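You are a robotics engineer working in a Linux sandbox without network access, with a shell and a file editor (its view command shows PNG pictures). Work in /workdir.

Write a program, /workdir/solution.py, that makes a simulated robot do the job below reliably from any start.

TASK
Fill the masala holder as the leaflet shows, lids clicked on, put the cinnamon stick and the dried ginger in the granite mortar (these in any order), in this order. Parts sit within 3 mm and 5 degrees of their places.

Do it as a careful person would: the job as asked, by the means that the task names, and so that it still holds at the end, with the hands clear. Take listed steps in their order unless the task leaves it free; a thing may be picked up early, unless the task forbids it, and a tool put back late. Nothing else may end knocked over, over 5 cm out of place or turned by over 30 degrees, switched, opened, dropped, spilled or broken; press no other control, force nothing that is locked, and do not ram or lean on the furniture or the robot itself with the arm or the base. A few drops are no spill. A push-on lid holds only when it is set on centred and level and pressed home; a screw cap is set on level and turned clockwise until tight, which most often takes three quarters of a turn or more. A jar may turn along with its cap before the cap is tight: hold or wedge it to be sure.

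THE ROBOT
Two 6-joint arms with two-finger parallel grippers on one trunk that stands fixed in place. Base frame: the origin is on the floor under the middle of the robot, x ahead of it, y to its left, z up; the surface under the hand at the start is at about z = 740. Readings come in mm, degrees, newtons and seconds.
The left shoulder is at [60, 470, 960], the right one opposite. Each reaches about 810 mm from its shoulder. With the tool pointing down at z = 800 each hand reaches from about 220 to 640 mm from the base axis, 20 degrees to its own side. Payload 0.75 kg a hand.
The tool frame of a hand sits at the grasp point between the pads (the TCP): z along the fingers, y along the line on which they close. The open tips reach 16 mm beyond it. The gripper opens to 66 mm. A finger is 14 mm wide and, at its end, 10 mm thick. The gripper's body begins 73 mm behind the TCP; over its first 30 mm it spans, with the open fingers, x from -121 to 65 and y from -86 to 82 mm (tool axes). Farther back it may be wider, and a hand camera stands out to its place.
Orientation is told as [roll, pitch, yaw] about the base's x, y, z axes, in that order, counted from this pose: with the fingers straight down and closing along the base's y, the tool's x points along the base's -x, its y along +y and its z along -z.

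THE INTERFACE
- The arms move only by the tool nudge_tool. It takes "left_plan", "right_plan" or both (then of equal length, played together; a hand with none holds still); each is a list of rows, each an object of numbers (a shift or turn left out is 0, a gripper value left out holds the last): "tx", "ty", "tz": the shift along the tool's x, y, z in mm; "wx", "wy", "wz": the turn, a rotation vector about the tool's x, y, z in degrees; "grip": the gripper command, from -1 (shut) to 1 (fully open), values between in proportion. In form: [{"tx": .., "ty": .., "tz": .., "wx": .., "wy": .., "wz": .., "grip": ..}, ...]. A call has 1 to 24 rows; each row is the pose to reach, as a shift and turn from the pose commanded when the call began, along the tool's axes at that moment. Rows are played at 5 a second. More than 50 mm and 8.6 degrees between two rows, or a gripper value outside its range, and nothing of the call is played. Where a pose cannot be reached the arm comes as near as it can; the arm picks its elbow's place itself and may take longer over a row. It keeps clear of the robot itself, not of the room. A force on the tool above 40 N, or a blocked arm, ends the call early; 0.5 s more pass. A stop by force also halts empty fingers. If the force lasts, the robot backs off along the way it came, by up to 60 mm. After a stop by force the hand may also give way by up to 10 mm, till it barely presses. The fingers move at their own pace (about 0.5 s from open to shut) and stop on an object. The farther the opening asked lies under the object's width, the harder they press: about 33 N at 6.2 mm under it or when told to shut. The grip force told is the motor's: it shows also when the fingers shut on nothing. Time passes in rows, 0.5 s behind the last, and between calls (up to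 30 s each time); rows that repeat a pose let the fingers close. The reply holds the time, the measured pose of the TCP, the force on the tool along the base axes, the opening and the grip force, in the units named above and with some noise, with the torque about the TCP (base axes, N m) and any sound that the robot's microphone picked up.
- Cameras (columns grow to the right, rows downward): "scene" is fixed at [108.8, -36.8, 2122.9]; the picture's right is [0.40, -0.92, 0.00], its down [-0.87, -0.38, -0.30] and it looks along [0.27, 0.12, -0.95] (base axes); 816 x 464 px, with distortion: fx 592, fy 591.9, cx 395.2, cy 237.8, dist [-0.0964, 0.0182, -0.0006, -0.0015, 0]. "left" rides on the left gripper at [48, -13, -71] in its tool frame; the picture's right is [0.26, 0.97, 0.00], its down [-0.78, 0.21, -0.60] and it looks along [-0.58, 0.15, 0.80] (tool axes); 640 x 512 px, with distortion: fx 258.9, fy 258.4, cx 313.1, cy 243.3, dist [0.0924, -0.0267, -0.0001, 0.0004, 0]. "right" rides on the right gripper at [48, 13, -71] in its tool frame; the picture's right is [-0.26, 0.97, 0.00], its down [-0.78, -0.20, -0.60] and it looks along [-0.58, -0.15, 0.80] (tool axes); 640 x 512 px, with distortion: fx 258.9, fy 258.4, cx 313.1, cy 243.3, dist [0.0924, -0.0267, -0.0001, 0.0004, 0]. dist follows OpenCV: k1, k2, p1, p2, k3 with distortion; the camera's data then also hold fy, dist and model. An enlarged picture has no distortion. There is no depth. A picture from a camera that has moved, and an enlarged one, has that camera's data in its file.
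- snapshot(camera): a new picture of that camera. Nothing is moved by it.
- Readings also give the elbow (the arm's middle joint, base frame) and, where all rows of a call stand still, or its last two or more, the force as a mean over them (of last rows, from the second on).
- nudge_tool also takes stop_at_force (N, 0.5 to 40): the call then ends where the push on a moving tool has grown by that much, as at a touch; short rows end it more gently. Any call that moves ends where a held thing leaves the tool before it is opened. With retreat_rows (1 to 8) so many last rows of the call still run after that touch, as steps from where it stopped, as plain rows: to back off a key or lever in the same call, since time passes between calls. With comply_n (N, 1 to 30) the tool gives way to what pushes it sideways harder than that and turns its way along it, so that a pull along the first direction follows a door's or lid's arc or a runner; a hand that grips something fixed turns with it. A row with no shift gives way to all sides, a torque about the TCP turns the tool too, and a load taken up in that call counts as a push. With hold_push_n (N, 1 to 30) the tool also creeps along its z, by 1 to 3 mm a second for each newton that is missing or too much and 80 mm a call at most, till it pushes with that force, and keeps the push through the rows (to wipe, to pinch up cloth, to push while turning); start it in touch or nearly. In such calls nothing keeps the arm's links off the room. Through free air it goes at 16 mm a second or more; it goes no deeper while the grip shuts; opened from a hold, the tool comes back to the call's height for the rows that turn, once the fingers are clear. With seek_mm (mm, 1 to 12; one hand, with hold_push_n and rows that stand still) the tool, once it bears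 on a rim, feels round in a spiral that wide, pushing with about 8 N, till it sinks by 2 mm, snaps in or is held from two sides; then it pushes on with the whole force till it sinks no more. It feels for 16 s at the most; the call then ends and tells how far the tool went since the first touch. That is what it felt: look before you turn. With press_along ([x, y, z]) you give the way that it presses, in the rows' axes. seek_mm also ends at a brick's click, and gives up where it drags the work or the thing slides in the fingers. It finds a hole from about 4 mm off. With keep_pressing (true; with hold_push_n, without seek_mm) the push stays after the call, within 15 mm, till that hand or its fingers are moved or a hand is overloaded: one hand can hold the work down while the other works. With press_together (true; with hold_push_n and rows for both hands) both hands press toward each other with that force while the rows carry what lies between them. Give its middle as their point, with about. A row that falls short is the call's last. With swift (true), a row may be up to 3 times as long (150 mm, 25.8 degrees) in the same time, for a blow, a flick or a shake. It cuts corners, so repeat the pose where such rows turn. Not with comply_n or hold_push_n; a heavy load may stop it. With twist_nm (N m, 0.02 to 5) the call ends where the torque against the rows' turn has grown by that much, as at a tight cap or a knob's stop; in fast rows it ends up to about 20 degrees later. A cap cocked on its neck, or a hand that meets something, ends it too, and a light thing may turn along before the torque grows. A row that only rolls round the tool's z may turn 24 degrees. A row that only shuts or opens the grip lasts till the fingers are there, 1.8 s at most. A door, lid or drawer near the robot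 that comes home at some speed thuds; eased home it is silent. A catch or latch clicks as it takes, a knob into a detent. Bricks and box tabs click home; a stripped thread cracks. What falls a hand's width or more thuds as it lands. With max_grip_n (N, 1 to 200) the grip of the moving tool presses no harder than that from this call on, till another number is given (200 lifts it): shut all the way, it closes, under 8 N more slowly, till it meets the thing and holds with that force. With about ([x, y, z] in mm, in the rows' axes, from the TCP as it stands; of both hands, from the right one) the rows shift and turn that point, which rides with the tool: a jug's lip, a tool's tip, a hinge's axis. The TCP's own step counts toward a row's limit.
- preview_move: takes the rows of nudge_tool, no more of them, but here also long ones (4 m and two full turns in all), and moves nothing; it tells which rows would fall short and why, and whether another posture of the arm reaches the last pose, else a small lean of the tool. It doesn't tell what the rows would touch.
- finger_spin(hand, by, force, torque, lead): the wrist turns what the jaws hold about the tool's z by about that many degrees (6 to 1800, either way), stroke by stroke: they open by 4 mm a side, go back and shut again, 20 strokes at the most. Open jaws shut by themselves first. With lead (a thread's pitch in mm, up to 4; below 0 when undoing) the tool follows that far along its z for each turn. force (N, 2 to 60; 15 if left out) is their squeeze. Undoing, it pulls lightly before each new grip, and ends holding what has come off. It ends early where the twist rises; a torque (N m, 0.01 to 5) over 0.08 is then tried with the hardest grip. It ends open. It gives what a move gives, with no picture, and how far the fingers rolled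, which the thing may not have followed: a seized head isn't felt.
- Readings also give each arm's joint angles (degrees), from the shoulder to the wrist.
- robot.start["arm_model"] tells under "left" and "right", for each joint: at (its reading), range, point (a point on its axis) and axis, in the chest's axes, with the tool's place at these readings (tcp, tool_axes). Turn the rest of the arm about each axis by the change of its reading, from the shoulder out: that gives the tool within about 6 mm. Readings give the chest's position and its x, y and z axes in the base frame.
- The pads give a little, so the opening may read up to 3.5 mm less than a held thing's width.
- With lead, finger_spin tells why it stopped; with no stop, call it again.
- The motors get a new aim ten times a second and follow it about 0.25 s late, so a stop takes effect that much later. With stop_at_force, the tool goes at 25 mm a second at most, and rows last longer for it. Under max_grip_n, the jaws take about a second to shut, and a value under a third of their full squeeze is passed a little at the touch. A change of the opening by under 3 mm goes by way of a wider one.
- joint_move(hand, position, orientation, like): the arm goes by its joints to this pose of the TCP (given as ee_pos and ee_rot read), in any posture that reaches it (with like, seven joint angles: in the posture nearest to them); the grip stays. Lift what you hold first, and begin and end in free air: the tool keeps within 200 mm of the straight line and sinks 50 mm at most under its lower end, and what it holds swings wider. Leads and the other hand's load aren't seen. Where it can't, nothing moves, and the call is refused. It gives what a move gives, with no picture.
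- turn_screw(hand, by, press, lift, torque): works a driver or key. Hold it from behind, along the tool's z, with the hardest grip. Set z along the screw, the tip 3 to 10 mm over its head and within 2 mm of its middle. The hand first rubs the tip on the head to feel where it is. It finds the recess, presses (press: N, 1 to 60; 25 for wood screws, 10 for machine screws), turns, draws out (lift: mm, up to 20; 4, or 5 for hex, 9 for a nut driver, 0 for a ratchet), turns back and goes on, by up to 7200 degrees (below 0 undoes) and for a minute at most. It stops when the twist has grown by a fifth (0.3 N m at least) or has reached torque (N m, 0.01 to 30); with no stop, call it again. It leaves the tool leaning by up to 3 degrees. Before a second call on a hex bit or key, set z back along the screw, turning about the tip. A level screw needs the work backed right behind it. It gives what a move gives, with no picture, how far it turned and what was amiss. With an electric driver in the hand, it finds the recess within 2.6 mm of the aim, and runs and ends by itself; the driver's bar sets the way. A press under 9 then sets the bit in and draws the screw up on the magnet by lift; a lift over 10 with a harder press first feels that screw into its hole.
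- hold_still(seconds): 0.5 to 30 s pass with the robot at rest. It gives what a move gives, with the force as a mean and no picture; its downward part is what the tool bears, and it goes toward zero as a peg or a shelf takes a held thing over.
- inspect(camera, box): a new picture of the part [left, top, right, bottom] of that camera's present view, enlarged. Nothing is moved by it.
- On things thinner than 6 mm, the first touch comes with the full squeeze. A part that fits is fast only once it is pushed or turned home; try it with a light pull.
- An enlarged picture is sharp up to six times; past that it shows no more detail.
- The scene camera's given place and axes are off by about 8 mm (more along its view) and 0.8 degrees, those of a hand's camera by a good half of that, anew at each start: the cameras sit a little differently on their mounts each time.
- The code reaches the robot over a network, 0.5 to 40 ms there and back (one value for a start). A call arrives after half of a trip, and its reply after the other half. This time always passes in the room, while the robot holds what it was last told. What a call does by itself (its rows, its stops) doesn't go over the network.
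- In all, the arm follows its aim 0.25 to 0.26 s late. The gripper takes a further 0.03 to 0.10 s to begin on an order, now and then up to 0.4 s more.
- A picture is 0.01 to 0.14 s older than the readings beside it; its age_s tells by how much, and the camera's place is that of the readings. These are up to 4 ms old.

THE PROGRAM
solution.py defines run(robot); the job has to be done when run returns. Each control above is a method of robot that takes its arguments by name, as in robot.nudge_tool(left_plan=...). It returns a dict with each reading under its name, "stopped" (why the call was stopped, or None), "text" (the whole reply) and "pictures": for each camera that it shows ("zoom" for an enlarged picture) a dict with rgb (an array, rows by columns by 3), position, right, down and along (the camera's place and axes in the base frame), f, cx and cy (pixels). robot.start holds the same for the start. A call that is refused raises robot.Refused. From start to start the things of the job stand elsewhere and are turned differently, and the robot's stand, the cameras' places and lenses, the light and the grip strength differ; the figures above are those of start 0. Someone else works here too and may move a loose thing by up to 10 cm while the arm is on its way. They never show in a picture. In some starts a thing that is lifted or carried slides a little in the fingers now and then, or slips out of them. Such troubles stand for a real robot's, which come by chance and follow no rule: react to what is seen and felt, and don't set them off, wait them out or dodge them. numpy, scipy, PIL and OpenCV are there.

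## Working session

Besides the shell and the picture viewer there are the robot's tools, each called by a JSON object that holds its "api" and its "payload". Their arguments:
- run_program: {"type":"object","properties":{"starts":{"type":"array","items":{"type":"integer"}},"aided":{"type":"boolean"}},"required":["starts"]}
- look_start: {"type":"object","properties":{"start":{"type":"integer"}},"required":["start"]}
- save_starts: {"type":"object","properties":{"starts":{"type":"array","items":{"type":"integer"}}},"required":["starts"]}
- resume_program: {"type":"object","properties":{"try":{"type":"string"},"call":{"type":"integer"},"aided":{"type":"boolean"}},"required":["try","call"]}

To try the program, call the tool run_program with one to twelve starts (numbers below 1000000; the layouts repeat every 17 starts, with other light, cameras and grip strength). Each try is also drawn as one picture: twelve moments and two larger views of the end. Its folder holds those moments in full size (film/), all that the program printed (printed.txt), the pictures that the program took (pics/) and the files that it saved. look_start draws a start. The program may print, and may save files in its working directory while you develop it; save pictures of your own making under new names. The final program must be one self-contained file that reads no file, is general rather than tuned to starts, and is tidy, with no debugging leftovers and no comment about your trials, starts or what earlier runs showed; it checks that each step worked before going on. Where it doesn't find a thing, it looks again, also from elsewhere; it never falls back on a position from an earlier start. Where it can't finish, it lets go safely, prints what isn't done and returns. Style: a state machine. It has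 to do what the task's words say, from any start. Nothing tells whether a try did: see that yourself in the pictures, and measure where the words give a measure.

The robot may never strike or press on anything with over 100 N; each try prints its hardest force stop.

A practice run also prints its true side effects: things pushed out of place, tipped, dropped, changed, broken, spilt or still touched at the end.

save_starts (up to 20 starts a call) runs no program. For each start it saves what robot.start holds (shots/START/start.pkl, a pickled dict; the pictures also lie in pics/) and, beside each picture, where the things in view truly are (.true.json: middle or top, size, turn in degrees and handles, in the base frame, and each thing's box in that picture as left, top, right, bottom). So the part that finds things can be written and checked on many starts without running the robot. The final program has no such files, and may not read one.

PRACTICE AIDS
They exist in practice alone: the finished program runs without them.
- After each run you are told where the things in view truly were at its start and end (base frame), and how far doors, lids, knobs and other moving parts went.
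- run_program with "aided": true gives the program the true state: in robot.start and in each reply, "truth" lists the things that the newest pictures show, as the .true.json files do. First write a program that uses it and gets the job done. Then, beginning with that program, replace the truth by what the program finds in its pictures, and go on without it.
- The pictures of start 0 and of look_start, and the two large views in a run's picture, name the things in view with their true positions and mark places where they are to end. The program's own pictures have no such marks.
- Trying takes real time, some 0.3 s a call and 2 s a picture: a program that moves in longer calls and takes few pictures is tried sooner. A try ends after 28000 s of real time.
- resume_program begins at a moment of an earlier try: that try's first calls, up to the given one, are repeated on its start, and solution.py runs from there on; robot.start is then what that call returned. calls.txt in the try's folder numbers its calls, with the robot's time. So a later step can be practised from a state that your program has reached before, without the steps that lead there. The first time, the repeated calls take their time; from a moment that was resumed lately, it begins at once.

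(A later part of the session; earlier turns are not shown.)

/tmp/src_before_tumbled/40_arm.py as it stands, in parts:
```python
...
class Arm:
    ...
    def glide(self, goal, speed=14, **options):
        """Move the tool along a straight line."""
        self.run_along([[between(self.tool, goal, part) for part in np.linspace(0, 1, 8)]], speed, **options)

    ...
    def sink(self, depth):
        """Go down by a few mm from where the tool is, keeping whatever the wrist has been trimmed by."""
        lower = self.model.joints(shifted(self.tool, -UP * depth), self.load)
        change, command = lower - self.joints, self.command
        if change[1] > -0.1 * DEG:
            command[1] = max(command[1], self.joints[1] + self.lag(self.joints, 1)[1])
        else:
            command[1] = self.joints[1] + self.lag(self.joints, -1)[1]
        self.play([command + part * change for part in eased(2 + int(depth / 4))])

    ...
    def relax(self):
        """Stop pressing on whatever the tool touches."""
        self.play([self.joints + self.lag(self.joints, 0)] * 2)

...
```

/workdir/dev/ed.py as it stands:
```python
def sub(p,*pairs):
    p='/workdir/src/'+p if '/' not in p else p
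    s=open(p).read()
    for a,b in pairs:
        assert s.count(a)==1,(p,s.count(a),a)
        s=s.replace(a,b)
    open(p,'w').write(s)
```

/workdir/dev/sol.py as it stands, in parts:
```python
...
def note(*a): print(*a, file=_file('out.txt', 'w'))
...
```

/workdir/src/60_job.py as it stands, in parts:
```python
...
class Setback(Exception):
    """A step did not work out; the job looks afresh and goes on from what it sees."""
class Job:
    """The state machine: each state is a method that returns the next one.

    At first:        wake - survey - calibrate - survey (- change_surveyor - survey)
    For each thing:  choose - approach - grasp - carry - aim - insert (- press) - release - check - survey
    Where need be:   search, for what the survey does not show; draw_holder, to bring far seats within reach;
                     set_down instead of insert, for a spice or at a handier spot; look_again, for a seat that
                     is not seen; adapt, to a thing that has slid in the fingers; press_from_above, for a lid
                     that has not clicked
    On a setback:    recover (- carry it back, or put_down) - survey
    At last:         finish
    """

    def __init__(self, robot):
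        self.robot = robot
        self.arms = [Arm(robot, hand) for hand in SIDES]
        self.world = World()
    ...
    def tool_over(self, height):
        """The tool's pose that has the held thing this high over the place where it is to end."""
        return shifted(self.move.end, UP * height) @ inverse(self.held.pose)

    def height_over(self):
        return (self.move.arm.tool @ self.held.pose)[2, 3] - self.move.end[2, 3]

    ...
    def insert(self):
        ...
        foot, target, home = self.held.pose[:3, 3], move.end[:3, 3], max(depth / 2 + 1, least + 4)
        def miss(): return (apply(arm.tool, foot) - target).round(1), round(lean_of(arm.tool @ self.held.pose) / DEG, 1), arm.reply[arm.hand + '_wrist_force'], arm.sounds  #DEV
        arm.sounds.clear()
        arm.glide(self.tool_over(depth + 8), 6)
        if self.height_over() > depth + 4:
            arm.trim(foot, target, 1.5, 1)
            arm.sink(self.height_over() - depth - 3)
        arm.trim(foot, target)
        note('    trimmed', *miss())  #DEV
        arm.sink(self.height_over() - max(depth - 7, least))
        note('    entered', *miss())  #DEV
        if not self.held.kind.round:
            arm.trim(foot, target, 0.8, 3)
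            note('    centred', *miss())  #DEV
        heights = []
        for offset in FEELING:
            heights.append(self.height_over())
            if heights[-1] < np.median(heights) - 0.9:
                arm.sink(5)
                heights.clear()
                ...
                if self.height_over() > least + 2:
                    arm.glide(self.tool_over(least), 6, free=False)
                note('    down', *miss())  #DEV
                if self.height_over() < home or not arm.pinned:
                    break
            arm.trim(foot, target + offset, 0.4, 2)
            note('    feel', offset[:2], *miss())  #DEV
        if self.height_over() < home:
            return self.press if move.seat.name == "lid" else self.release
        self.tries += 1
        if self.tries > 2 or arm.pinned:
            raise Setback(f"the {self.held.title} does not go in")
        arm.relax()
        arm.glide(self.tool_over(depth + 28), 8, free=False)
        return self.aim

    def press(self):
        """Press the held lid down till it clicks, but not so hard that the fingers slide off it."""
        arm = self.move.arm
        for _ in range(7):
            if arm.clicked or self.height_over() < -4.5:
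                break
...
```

```bash
cd /workdir && cat > /tmp/e.py <<'E'
from ed import sub
sub('40_arm.py',
('''trimmed by."""
        lower =''','''trimmed by."""
        if depth < 0.3:
            return
        lower ='''))
sub('60_job.py',
('''        note('    trimmed', *miss())  #DEV
''','''        note('    trimmed', *miss())  #DEV
        if self.height_over() > depth + 8 and not arm.pinned:
            return self.withdraw
'''),
('''            return self.press if move.seat.name == "lid" else self.release
        self.tries += 1
        if self.tries > 2 or arm.pinned:
            raise Setback(f"the {self.held.title} does not go in")
        arm.relax()
        arm.glide(self.tool_over(depth + 28), 8, free=False)
        return self.aim
''','''            return self.press if move.seat.name == "lid" else self.release
        return self.withdraw

    def withdraw(self):
        """The thing has not gone in: lift it and aim afresh."""
        arm = self.move.arm
        self.tries += 1
        if self.tries > 2 or arm.pinned:
            raise Setback(f"the {self.held.title} does not go in")
        arm.relax()
        arm.glide(self.tool_over(max(self.move.seat.depth + 28, self.height_over() + 22)), 8, free=False)
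        return self.aim
'''),
('''is not seen; adapt, to a thing that has slid in the fingers; press_from_above, for a lid
                     that has not clicked''','''is not seen; adapt, to a thing that has slid in the fingers; withdraw, for one that does not go
                     in; press_from_above, for a lid that has not clicked'''))
E
./py /tmp/e.py && python dev/build.py dev; cat src/30_survey.py
```

```text
2562 lines

# ---------------------------------------------------------------- the survey from above

AREA = ((205.0, 835.0), (-595.0, 665.0))
GRAIN = 0.7
LOOKING_DOWN = np.array([[0, -1, 0], [-1, 0, 0], [0, 0, -1]])


def zoom_boxes(scene):
    """Boxes of the scene picture whose enlargements cover the work area."""
    (x0, x1), (y0, y1) = AREA
    grid = np.stack(np.meshgrid(np.arange(x0, x1 + 1, 10), np.arange(y0, y1 + 1, 10), BOARD_TOP), -1)
    pixels = scene.project(grid.reshape(-1, 3))
    pixels = pixels[scene.inside(pixels, 0)]
    width = 16 * round(scene.focal[0] * 0.42 / 16)
    size = np.array([width, width * 9 // 16])
    limit = np.array(scene.rgb.shape[1::-1]) - size

    def corners(values, length):
        count = int(np.ceil(np.ptp(values) / (length - 8)))
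        return np.linspace(values.min(), values.max() - length, count)

    boxes = []
    for top in corners(pixels[:, 1], size[1]):
        band = pixels[(pixels[:, 1] >= top) & (pixels[:, 1] <= top + size[1])]
        for left in corners(band[:, 0], size[0]):
            corner = np.clip([left, top], 0, limit).astype(int)
            boxes.append([int(value) for value in (*corner, *(corner + size))])
    return boxes


def stitch(tiles):
    """Join enlargements that were taken from about one point into a picture that looks straight down from there."""
    (x0, x1), (y0, y1) = AREA
    size = (round((y1 - y0) / GRAIN), round((x1 - x0) / GRAIN))
    eye = np.mean([tile.camera[:3, 3] for tile in tiles], 0)
    focal, centre = (eye[2] - BOARD_TOP) / GRAIN, ((y1 - eye[1]) / GRAIN, (x1 - eye[0]) / GRAIN)
    top = Picture(np.zeros((*size[::-1], 3), np.uint8), (focal, focal), centre, pose(eye, LOOKING_DOWN))
    for tile in tiles:
        warp = top.from_plane(BOARD_TOP) @ np.linalg.inv(tile.from_plane(BOARD_TOP))
        cv2.warpPerspective(tile.rgb, warp, size, top.rgb, cv2.INTER_LINEAR, cv2.BORDER_TRANSPARENT)
    return top


def scan(top, outline, height, yaws, shrink):
    """Slide a level outline over the top view; gives the best score and its yaw at each cell."""
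    maps = top.edge_maps(shrink)
    origin = top.ground(np.array(top.rgb.shape[1::-1]) / 2, height)
    scale = top.focal[0] / (top.camera[2, 3] - height) / shrink
    pad = int(np.linalg.norm(outline.points, axis=1).max() * 1.15 * scale) + 2
    padded = np.pad(maps, ((0, 0), (pad, pad), (pad, pad))).astype(np.uint16)
    rows, columns = maps.shape[1:]
    best, best_yaw = np.zeros((rows, columns), np.uint16), np.zeros((rows, columns), np.float32)
    for yaw in yaws:
        pixels, normals = draw(top, outline.moved(inverse(top.camera) @ flat(*origin, yaw)))
        cells = np.clip(np.round((pixels - top.project(origin)) / shrink), -pad, pad).astype(int) + pad
        total = np.zeros_like(best)
        for (column, row), index in zip(cells, direction_bins(normals)):
            total += padded[index, row:row + rows, column:column + columns]
        best_yaw[total > best] = yaw
        np.maximum(best, total, out=best)
    return best / np.float32(255 * len(outline.points)), best_yaw


def likely_poses(top, outline, height, yaws, shrink, count, gap, weights=1):
    """The poses at which a level outline scores best, at least gap apart."""
    scores, best_yaw = scan(top, outline, height, yaws, shrink)
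    scores *= weights
    for _ in range(count):
        row, column = np.unravel_index(scores.argmax(), scores.shape)
        pixel = (np.array([column, row]) + 0.5) * shrink - 0.5
        yield flat(*top.ground(pixel, height), best_yaw[row, column])
        cv2.circle(scores, (int(column), int(row)), int(gap / GRAIN / shrink), 0, -1)


BOARD_OUTLINE = rectangle(np.zeros(3), *BOARD_SIZE, (0.4, -0.9, -0.2), 12)
NAMES = {"mortar": ["mortar"], "tin": SPICES, "lid": ["lid"] * 4, "pestle": ["pestle"], "scoop": ["scoop"],
         "cinnamon": ["cinnamon"], "ginger": ["ginger"]}
CELL = 2.0
GRID = np.stack(np.broadcast_arrays(np.arange(*AREA[0], CELL)[:, None], np.arange(*AREA[1], CELL), TABLE_TOP), -1)


def cells_of(points):
    cells = np.round((points[..., :2] - GRID[0, 0, :2]) / CELL).astype(int)
    return tuple(np.clip(cells, 0, np.array(GRID.shape[:2]) - 1).T)


def levelled(where, height):
    return flat(where[0, 3], where[1, 3], height, yaw_of(where))


def within(where, size, points, inset=0.0):
    return (np.abs(apply(inverse(where), points)[..., :2]) < np.array(size) / 2 - inset).all(-1)


def teak_tone(picture, holder, by_hand):
    """The colour of the holder's bare wood, which a hand's camera shows richer; other colours are judged against it."""
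    pixels = picture.project(apply(holder, patch((0, 12, 0), 320, 4)))
    return np.median(tone(picture.sample(pixels[picture.inside(pixels)])), 0) - by_hand * np.array([0, 0.1, 0.14])


def unlikeness(look, name):
    usual, vary = LOOKS[name]
    return np.linalg.norm((look - usual) / vary, axis=-1)


def fit_tumbled(top, banded, middle):
    """The pose of a tin of any lean about this point, and how sure it is; banded tells where its colour shows."""
    outline_at, to_camera = outliner(KINDS["tin"].shape, top), inverse(top.camera)
    shifts = np.array(list(itertools.product(*[np.arange(-18, 18.1, 1.5)] * 2, [0])))

    def agreement(where):
        eye, shares = apply(inverse(where), top.camera[:3, 3]), []
        for points in TIN_BAND, TIN_STEEL:
            facing = points[(unit(points * [1, 1, 0]) * unit(eye - points)).sum(1) > 0.25]
            found = ndimage.map_coordinates(banded, top.project(apply(where, facing)).T[::-1], order=0)
            shares.append(found.sum() / max(len(found), 1))
        return min(shares[0] / 0.6, 1) * (1 - shares[1])

    starts, fits = [], []
    for lean, azimuth in itertools.product(np.arange(15, 106, 15) * DEG, np.arange(0, 360, 15) * DEG):
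        where = pose(middle, turn(rot_z(azimuth)[:, 0] * lean)) @ pose(-20 * UP)
        scores = edge_scores(top, outline_at(where).moved(to_camera), shifts @ to_camera[:3, :3].T, 2)
        where = shifted(where, shifts[scores.argmax()])
        starts.append((where, scores.max() * (0.3 + agreement(where))))
    for where, _ in sorted(starts, key=lambda each: -each[1])[:4]:
        frame = pose(apply(where, 26 * UP))
        fit = fit_outline(top, outline_at, where, frame, spread((3, 3, 0.01), 8), reaches=(4, 3, 2, 2, 2))
        fits.append((fit.pose, (fit.support + fit.weakest) / 2 * agreement(fit.pose)))
    return max(fits, key=lambda each: each[1])


class World:
    """What the surveys have shown: the board, the holder, the loose things and what else is in the way.

    The scene camera's pose is corrected by its first sight of the holder; a calibrated hand's camera is taken as it is.
    """

    def __init__(self, by_hand=False, holder=None):
        self.by_hand, self.correction, self.holder = by_hand, np.eye(4) if by_hand else None, holder
        self.first_holder = self.board = self.top = self.teak = None
        self.clutter = self.in_clutter = self.room_in_view = np.zeros(GRID.shape[:2])
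        self.things, self.placed, self.not_there, self.posts = [], [], [], []
        self.slack = 0

    def named(self, name):
        return [thing for thing in self.things if thing.name == name]

    def take_in(self, top):
        """Take in a new top view; tells whether the holder is in it."""
        self.top = top
        if self.correction is not None:
            top.camera = self.correction @ top.camera
        if not self.find_holder():
            return False
        self.teak = teak_tone(top, self.holder, self.by_hand)
        if self.board is None:
            self.first_holder = self.holder
            self.find_board()
        return True

    def update(self, done, checked):
        """Find the loose things, and give those of the seats that are indeed filled.

        A seat that has been checked before counts as filled unless its thing is clearly seen elsewhere.
        """
        lidded = [seat.pose[0, 3] for seat in done if seat.name == "lid"]
        shown = [seat for seat in done if seat.kind_name == "tin" and seat.pose[0, 3] in lidded or self.shows(seat)]
        filled = [seat for seat in done if seat in shown or seat in checked]
        note('    not shown', [(seat.title, seat in checked) for seat in done if seat not in shown]) if len(shown) < len(done) else 0  #DEV
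        self.placed = [seat.thing(self.holder) for seat in filled]
        former, self.things = self.things, []
        for kind_name in NAMES:
            self.find_things(kind_name, filled, former)
        for seat in [seat for seat in filled if seat not in shown]:
            others = [other for other in filled if other is not seat]
            if any(self.find_things(kind, others, [], 0.6) for kind in NAMES if seat.name in NAMES[kind]):
                filled = others
        self.find_clutter()
        self.room_in_view = ndimage.distance_transform_edt(self.top.sample(self.top.project(GRID)).any(-1)) * CELL
        if not self.posts:
            self.posts = [pestle.pose @ flat(x, y, 0)
                          for pestle in self.named("pestle") for x in (-25, 25) for y in (-19, 19)]
        return filled

    def add_from(self, top, done):
        """Look for the missing things in a top view of a hand's camera."""
        self.top, self.teak = top, teak_tone(top, self.holder, True)
        for kind_name in NAMES:
            for thing in self.find_things(kind_name, done, [], 0.4):
                thing.seen_by_hand = True

    def shows(self, seat):
        """Whether a seat's thing is seen in it; a spice in the mortar is told by its colour."""
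        where = self.holder @ seat.pose
        if seat.depth:
            thing, sure = self.examine(seat.kind_name, where, seated=True)
            note('      shows', seat.title, thing.name, '%.2f' % sure, (inverse(where) @ thing.pose)[:2, 3]) if sure < 0.3 or apart(thing.pose, where) > 3 else 0  #DEV
            return sure > 0 and thing.name == seat.name and apart(thing.pose, where) < 7
        inside = patch((0, 0, 0), 64, 64)
        colours = self.tones(apply(where, inside[np.linalg.norm(inside, axis=1) < 32])) - self.teak
        look, vary = np.array(LOOKS[seat.name])[:, 1:3]
        note('      shows', seat.title, (np.abs(colours[:, 1:] - look) < 0.1 + vary).all(1).sum())  #DEV
        return (np.abs(colours[:, 1:] - look) < 0.1 + vary).all(1).sum() > 130

    def tones(self, points):
        return tone(self.top.sample(self.top.project(points)))

    def find_holder(self):
        top, first = self.top, self.correction is None
        sigma = spread((10, 10, 25), (0.8, 0.8, 3)) if first else spread((10, 10, 0.01), (0.001, 0.001, 3))
        for swing in (180,) if first else (10, 180):
            yaws = np.arange(-swing, swing + 1, 2) * DEG + (0 if first else yaw_of(self.holder))
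            guesses = [self.holder] * (not first)
            guesses += likely_poses(top, HOLDER_OUTLINE[::4], HOLDER_TOP, yaws, 4, 3, 6)
            fit = max((fit_outline(top, HOLDER_OUTLINE.moved, guess, guess, sigma, reaches=(8, 6, 4, 3, 2, 2))
                       for guess in guesses), key=lambda each: each.strength)
            if fit.support > 0.45:
                break
        else:
            return False
        if first:
            eye, normal = top.camera[:3, 3], fit.pose[:3, 2]
            upright = pose(eye) @ pose(rotation=turn(np.cross(normal, UP))) @ pose(-eye)
            self.correction = shifted(upright, UP * (HOLDER_TOP - (upright @ fit.pose)[2, 3]))
            top.camera, fit.pose = self.correction @ top.camera, self.correction @ fit.pose
        self.holder = levelled(fit.pose, HOLDER_TOP)
        return True

    def find_board(self):
        guesses = likely_poses(self.top, BOARD_OUTLINE, BOARD_TOP, np.arange(-115, -65, 0.6) * DEG, 4, 6, 5)
        fits = [fit_outline(self.top, BOARD_OUTLINE.moved, guess, guess, spread((10, 10, 0.01), (0.001, 0.001, 1)),
                            reaches=(14, 8, 4, 3)) for guess in guesses]
        self.board = max(fits, key=lambda fit: fit.strength).pose

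    def surface(self, points):
        """The height of what lies under these points: table, board or holder."""
        heights = np.where(within(self.board, BOARD_SIZE, points), BOARD_TOP, TABLE_TOP)
        return np.where(within(self.holder, HOLDER_SIZE, points), HOLDER_TOP, heights)

    def floor(self, points):
        """The same, but with the holder's hollows."""
        return self.surface(points) - HOLLOW_DEPTH * in_hollow(apply(inverse(self.holder), points))

    def settled(self, where, underside):
        """Move a thing along the camera's line of sight until these points of it rest on what is under them."""
        sight = self.top.camera[:3, 3] - where[:3, 3]
        for _ in range(2):
            points = apply(where, underside)
            where = shifted(where, sight * (self.floor(points) - points[:, 2]).max() / sight[2])
        return where

    def rest(self, kind, where):
        """The same for a thing that is about level; a lid may rest on a tin."""
        sight = self.top.camera[:3, 3] - where[:3, 3]
        on_tin = shifted(where, sight * (HOLDER_TOP + 34 - where[2, 3]) / sight[2])
        tins = [thing for thing in self.placed if thing.kind_name == "tin"]
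        if kind is KINDS["lid"] and any(apart(tin.pose, on_tin) < 18 for tin in tins):
            return on_tin
        return self.settled(where, kind.footprint(kind.undercut + (5 if lean_of(where) < 4 * DEG else 2)))

    def leanings(self, where):
        """The ways in which a round thing may lean where it stands, as turns about the world's axes."""
        local = apply(inverse(self.board), where[:3, 3])
        turns = [np.zeros(3)]
        if within(self.holder, HOLDER_SIZE, where[:3, 3], -30):
            turns += [rot_z(index * np.pi / 6)[:, 0] * (13 + 12 * (index % 2)) * DEG for index in range(12)]
        for axis in (0, 1):
            if -8 < abs(local[axis]) - BOARD_SIZE[axis] / 2 < 38:
                turns.append(np.cross(UP, self.board[:3, axis]) * np.sign(local[axis]) * 11 * DEG)
        return turns

    def examine(self, kind_name, guess, seated=False):
        """Fit a thing of this kind near the guess; gives it with how sure that is (0..1, less 1 if implausible)."""
        kind = KINDS[kind_name]
        guess = guess if seated else self.rest(kind, guess)
        askew = not seated and len(self.leanings(guess)) > 3
        outline_at = outliner(kind.near if askew else kind.shape, self.top)
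        frame = pose(apply(guess, UP * kind.pivot))
        if kind.round:
            turns = [np.zeros(3)] if seated else self.leanings(guess)
            sigma = spread((3, 3, 0.01), (5, 5, 0.001) if len(turns) > 1 else 0.001)
        else:
            turns, sigma = [np.zeros(3), np.pi * UP], spread((3, 3, 0.01), (*[8 if askew else 0.001] * 2, 6))
        starts = [frame @ pose(rotation=turn(swing)) @ inverse(frame) @ guess for swing in turns]
        fit = max((fit_outline(self.top, outline_at, start, frame, sigma, reaches=(5, 3, 2, 2)) for start in starts),
                  key=lambda each: each.strength)
        where = fit.pose if seated else self.rest(kind, fit.pose)
        face = self.tones(apply(where, kind.face))
        look = np.r_[np.median(face, 0) - self.teak, face[:, 0].std()]
        unlike, name = min((unlikeness(look, name), name) for name in NAMES[kind_name])
        plausible = (fit.support > min(kind.least_support * (0.7 if seated else 1), 0.47) and unlike < 4.3
                     and np.median(np.abs(np.diff(face[:, 0]))) >= kind.least_speckle)
        sure = (fit.support + fit.weakest) / 2 / (1 + (unlike / 4) ** 2)
        keep(what='examine', name=name, kind=kind_name, seated=seated, support=fit.support, weakest=fit.weakest, unlike=unlike, look=look, speckle=np.median(np.abs(np.diff(face[:, 0]))), pose=where) if seated or SPY else 0  #DEV
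        thing = Thing(name, where)
        return thing, sure * (1 if seated else self.trust(thing)) - (not plausible)

    def trust(self, thing):
        """A sighting counts for less each time that it has come to nothing."""
        return 0.6 ** sum(each.name == thing.name and apart(each.sighted, thing.pose) < 8 for each in self.not_there)

    def reconsider(self, name):
        """Doubt the sightings of this name or, if there are none left, give those doubted before another chance."""
        if self.named(name):
            self.not_there += self.named(name)
        else:
            self.not_there = [thing for thing in self.not_there if thing.name != name]

    def tumbled(self, name):
        """Sightings of a tin that leans or lies in any way; it is looked for where the colour of its band shows."""
        colours = cv2.blur(tone(self.top.smooth)[..., 1:], (5, 5)) - self.teak[1:]
        banded = np.linalg.norm(colours - BAND_TONES[name], axis=-1) < 0.55
        blobs = ndimage.binary_closing(ndimage.binary_opening(banded, iterations=3), iterations=5)
        _, _, statistics, centres = cv2.connectedComponentsWithStats(blobs.astype(np.uint8))
        for area, centre in zip(statistics[:, cv2.CC_STAT_AREA], centres):
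            middle = self.top.ground(centre, self.surface(self.top.ground(centre, HOLDER_TOP)) + 25)
            if 500 < area < 6000 and not self.in_clutter[cells_of(middle)]:
                where, sure = fit_tumbled(self.top, banded, middle)
                thing = tin_at(name, shifted(self.settled(where, TIN_CORE), 2 * UP))
                note('      tumbled', name, thing.pose[:3, 3], 'lean %.0f sure %.2f' % (lean_of(where) / DEG, sure)) if sure > 0.35 else 0  #DEV
                if sure > 0.45:
                    yield thing, sure * self.trust(thing)

    def taken(self, thing, others):
        """Whether a thing's middle lies, in the picture, on another thing or on a like-looking part of the holder."""
        pixel = self.top.project(thing.pivot()[:3, 3])
        on_holder = apply(inverse(self.holder), self.top.ground(pixel, HOLDER_TOP))[:2]
        if thing.kind.round and np.linalg.norm(on_holder - list(WELLS.values()), axis=1).min() < 4:
            return True
        if thing.name == "cinnamon" and 0 < (np.array(HOLDER_SIZE) / 2 - np.abs(on_holder)).min() < 18:
            return True
        for other in others:
            if thing.name == "lid" and other.kind_name == "tin" and other in self.placed:
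                continue
            local = apply(inverse(other.pose), self.top.ground(pixel, other.pivot()[2, 3]))[:2] / other.kind.size[:2]
            if (np.hypot(*local) if other.kind.round else np.abs(local).max()) < 0.5:
                return True
        return False

    def likeness(self, names):
        """For each cell of half the top view's size, how much it looks like the face of one of these (0..1)."""
        tones = tone(self.top.smooth)
        mean = cv2.blur(tones, (11, 11))
        uneven = np.sqrt(np.maximum(cv2.blur(tones[..., 0] ** 2, (11, 11)) - mean[..., 0] ** 2, 0))
        look = np.dstack([mean - self.teak, uneven])[1::2, 1::2]
        return 1 / (1 + np.min([unlikeness(look, name) for name in names], 0) ** 2 / 40)

    def find_things(self, kind_name, done, former, least=0.22):
        """Add and give the missing things of a kind; they are first looked for where they were before."""
        kind = KINDS[kind_name]
        wanted = collections.Counter(NAMES[kind_name]) - collections.Counter(each.name for each in done + self.things)
        former = [thing for thing in former if thing.name in wanted]

        def choose(sightings):
            chosen = []
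            for thing, sure in sorted(sightings, key=lambda each: -each[1]):
                if (sure >= least and sum(other.name == thing.name for other in chosen) < wanted[thing.name]
                        and not self.taken(thing, self.things + chosen + self.placed)
                        and not self.in_clutter[cells_of(thing.pose[:3, 3])]):
                    chosen.append(thing)
            return chosen

        def again(thing, shift=0):
            upright = pose(thing.pivot()[:3, 3] - UP * kind.pivot)
            level = upright if kind.round else levelled(thing.pose, thing.pose[2, 3])
            return self.examine(kind_name, shifted(level, shift))

        sightings = [again(thing) for thing in former]
        if len(choose([each for each in sightings if each[1] > kind.least_support])) < sum(wanted.values()):
            template = kind.shape.outline(UP * 1e5).moved(pose(-UP * kind.pivot))
            template = template[::1 + len(template.points) // 60]
            yaws = [0] if kind.round else np.arange(0, 360, 7.5) * DEG
            weights = 1 if kind.round else self.likeness(wanted)
            guesses = likely_poses(self.top, template, BOARD_TOP + kind.pivot, yaws, 2, 18, 14, weights)
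            sightings += [self.examine(kind_name, shifted(guess, -UP * kind.pivot)) for guess in guesses]
        if kind_name == "tin":
            standing = {thing.name for thing in choose([each for each in sightings if each[1] > 0.5])}
            sightings += itertools.chain(*map(self.tumbled, sorted(set(wanted) - standing)))
        if len(clear := choose(sightings)) < sum(wanted.values()):
            doubtful = [thing for thing, sure in sorted(sightings, key=lambda each: -(each[1] % 1))
                        if thing.name in wanted and not self.taken(thing, self.things + clear + self.placed)]
            around = circle((0, 0, 0), 7, spacing=7).points
            sightings += [again(thing, shift) for thing in doubtful[:2] for shift in around]
        found = choose(sightings + [(thing, 0.55) for thing in former if thing.seen_by_hand])
        self.things += found
        return found

    def silhouettes(self):
        """The cells of the table that the loose things cover in the top view."""
        eye, covered = self.top.camera[:3, 3], np.zeros(GRID.shape[:2], np.uint8)
        for thing in self.things:
            rays = apply(thing.pose, thing.kind.corners()) - eye
            rows, columns = cells_of(eye + rays * (TABLE_TOP - eye[2]) / rays[:, 2:])
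            cv2.fillConvexPoly(covered, cv2.convexHull(np.c_[columns, rows].astype(np.int32)), 1)
        return ndimage.distance_transform_edt(covered == 0) * CELL < 9

    def find_clutter(self):
        """Whatever stands behind the board, such as the leaflet, is taken to rise steeply from its foot."""
        tones, covered = self.tones(GRID) - self.teak, self.silhouettes()
        behind = apply(inverse(self.board), GRID)[..., 1] > BOARD_SIZE[1] / 2 + 20
        odd = (tones[..., 1] < -0.35) | (np.abs(tones[..., 2]) > 0.45)
        odd &= behind & ~within(self.holder, HOLDER_SIZE, GRID, -12) & ~covered
        odd = ndimage.binary_opening(np.pad(odd, 20, "edge"), iterations=2)
        odd = ndimage.binary_closing(np.maximum.accumulate(odd), np.ones((1, 21)))
        depth = ndimage.distance_transform_edt(odd[20:-20, 20:-20]) * CELL
        self.clutter = np.where((depth > 0) & ~covered | (depth > 30), TABLE_TOP + np.minimum(15 + 3 * depth, 270), 0)
        self.in_clutter = (ndimage.distance_transform_edt(depth <= 30) * CELL < 25) & (depth > 0)
```

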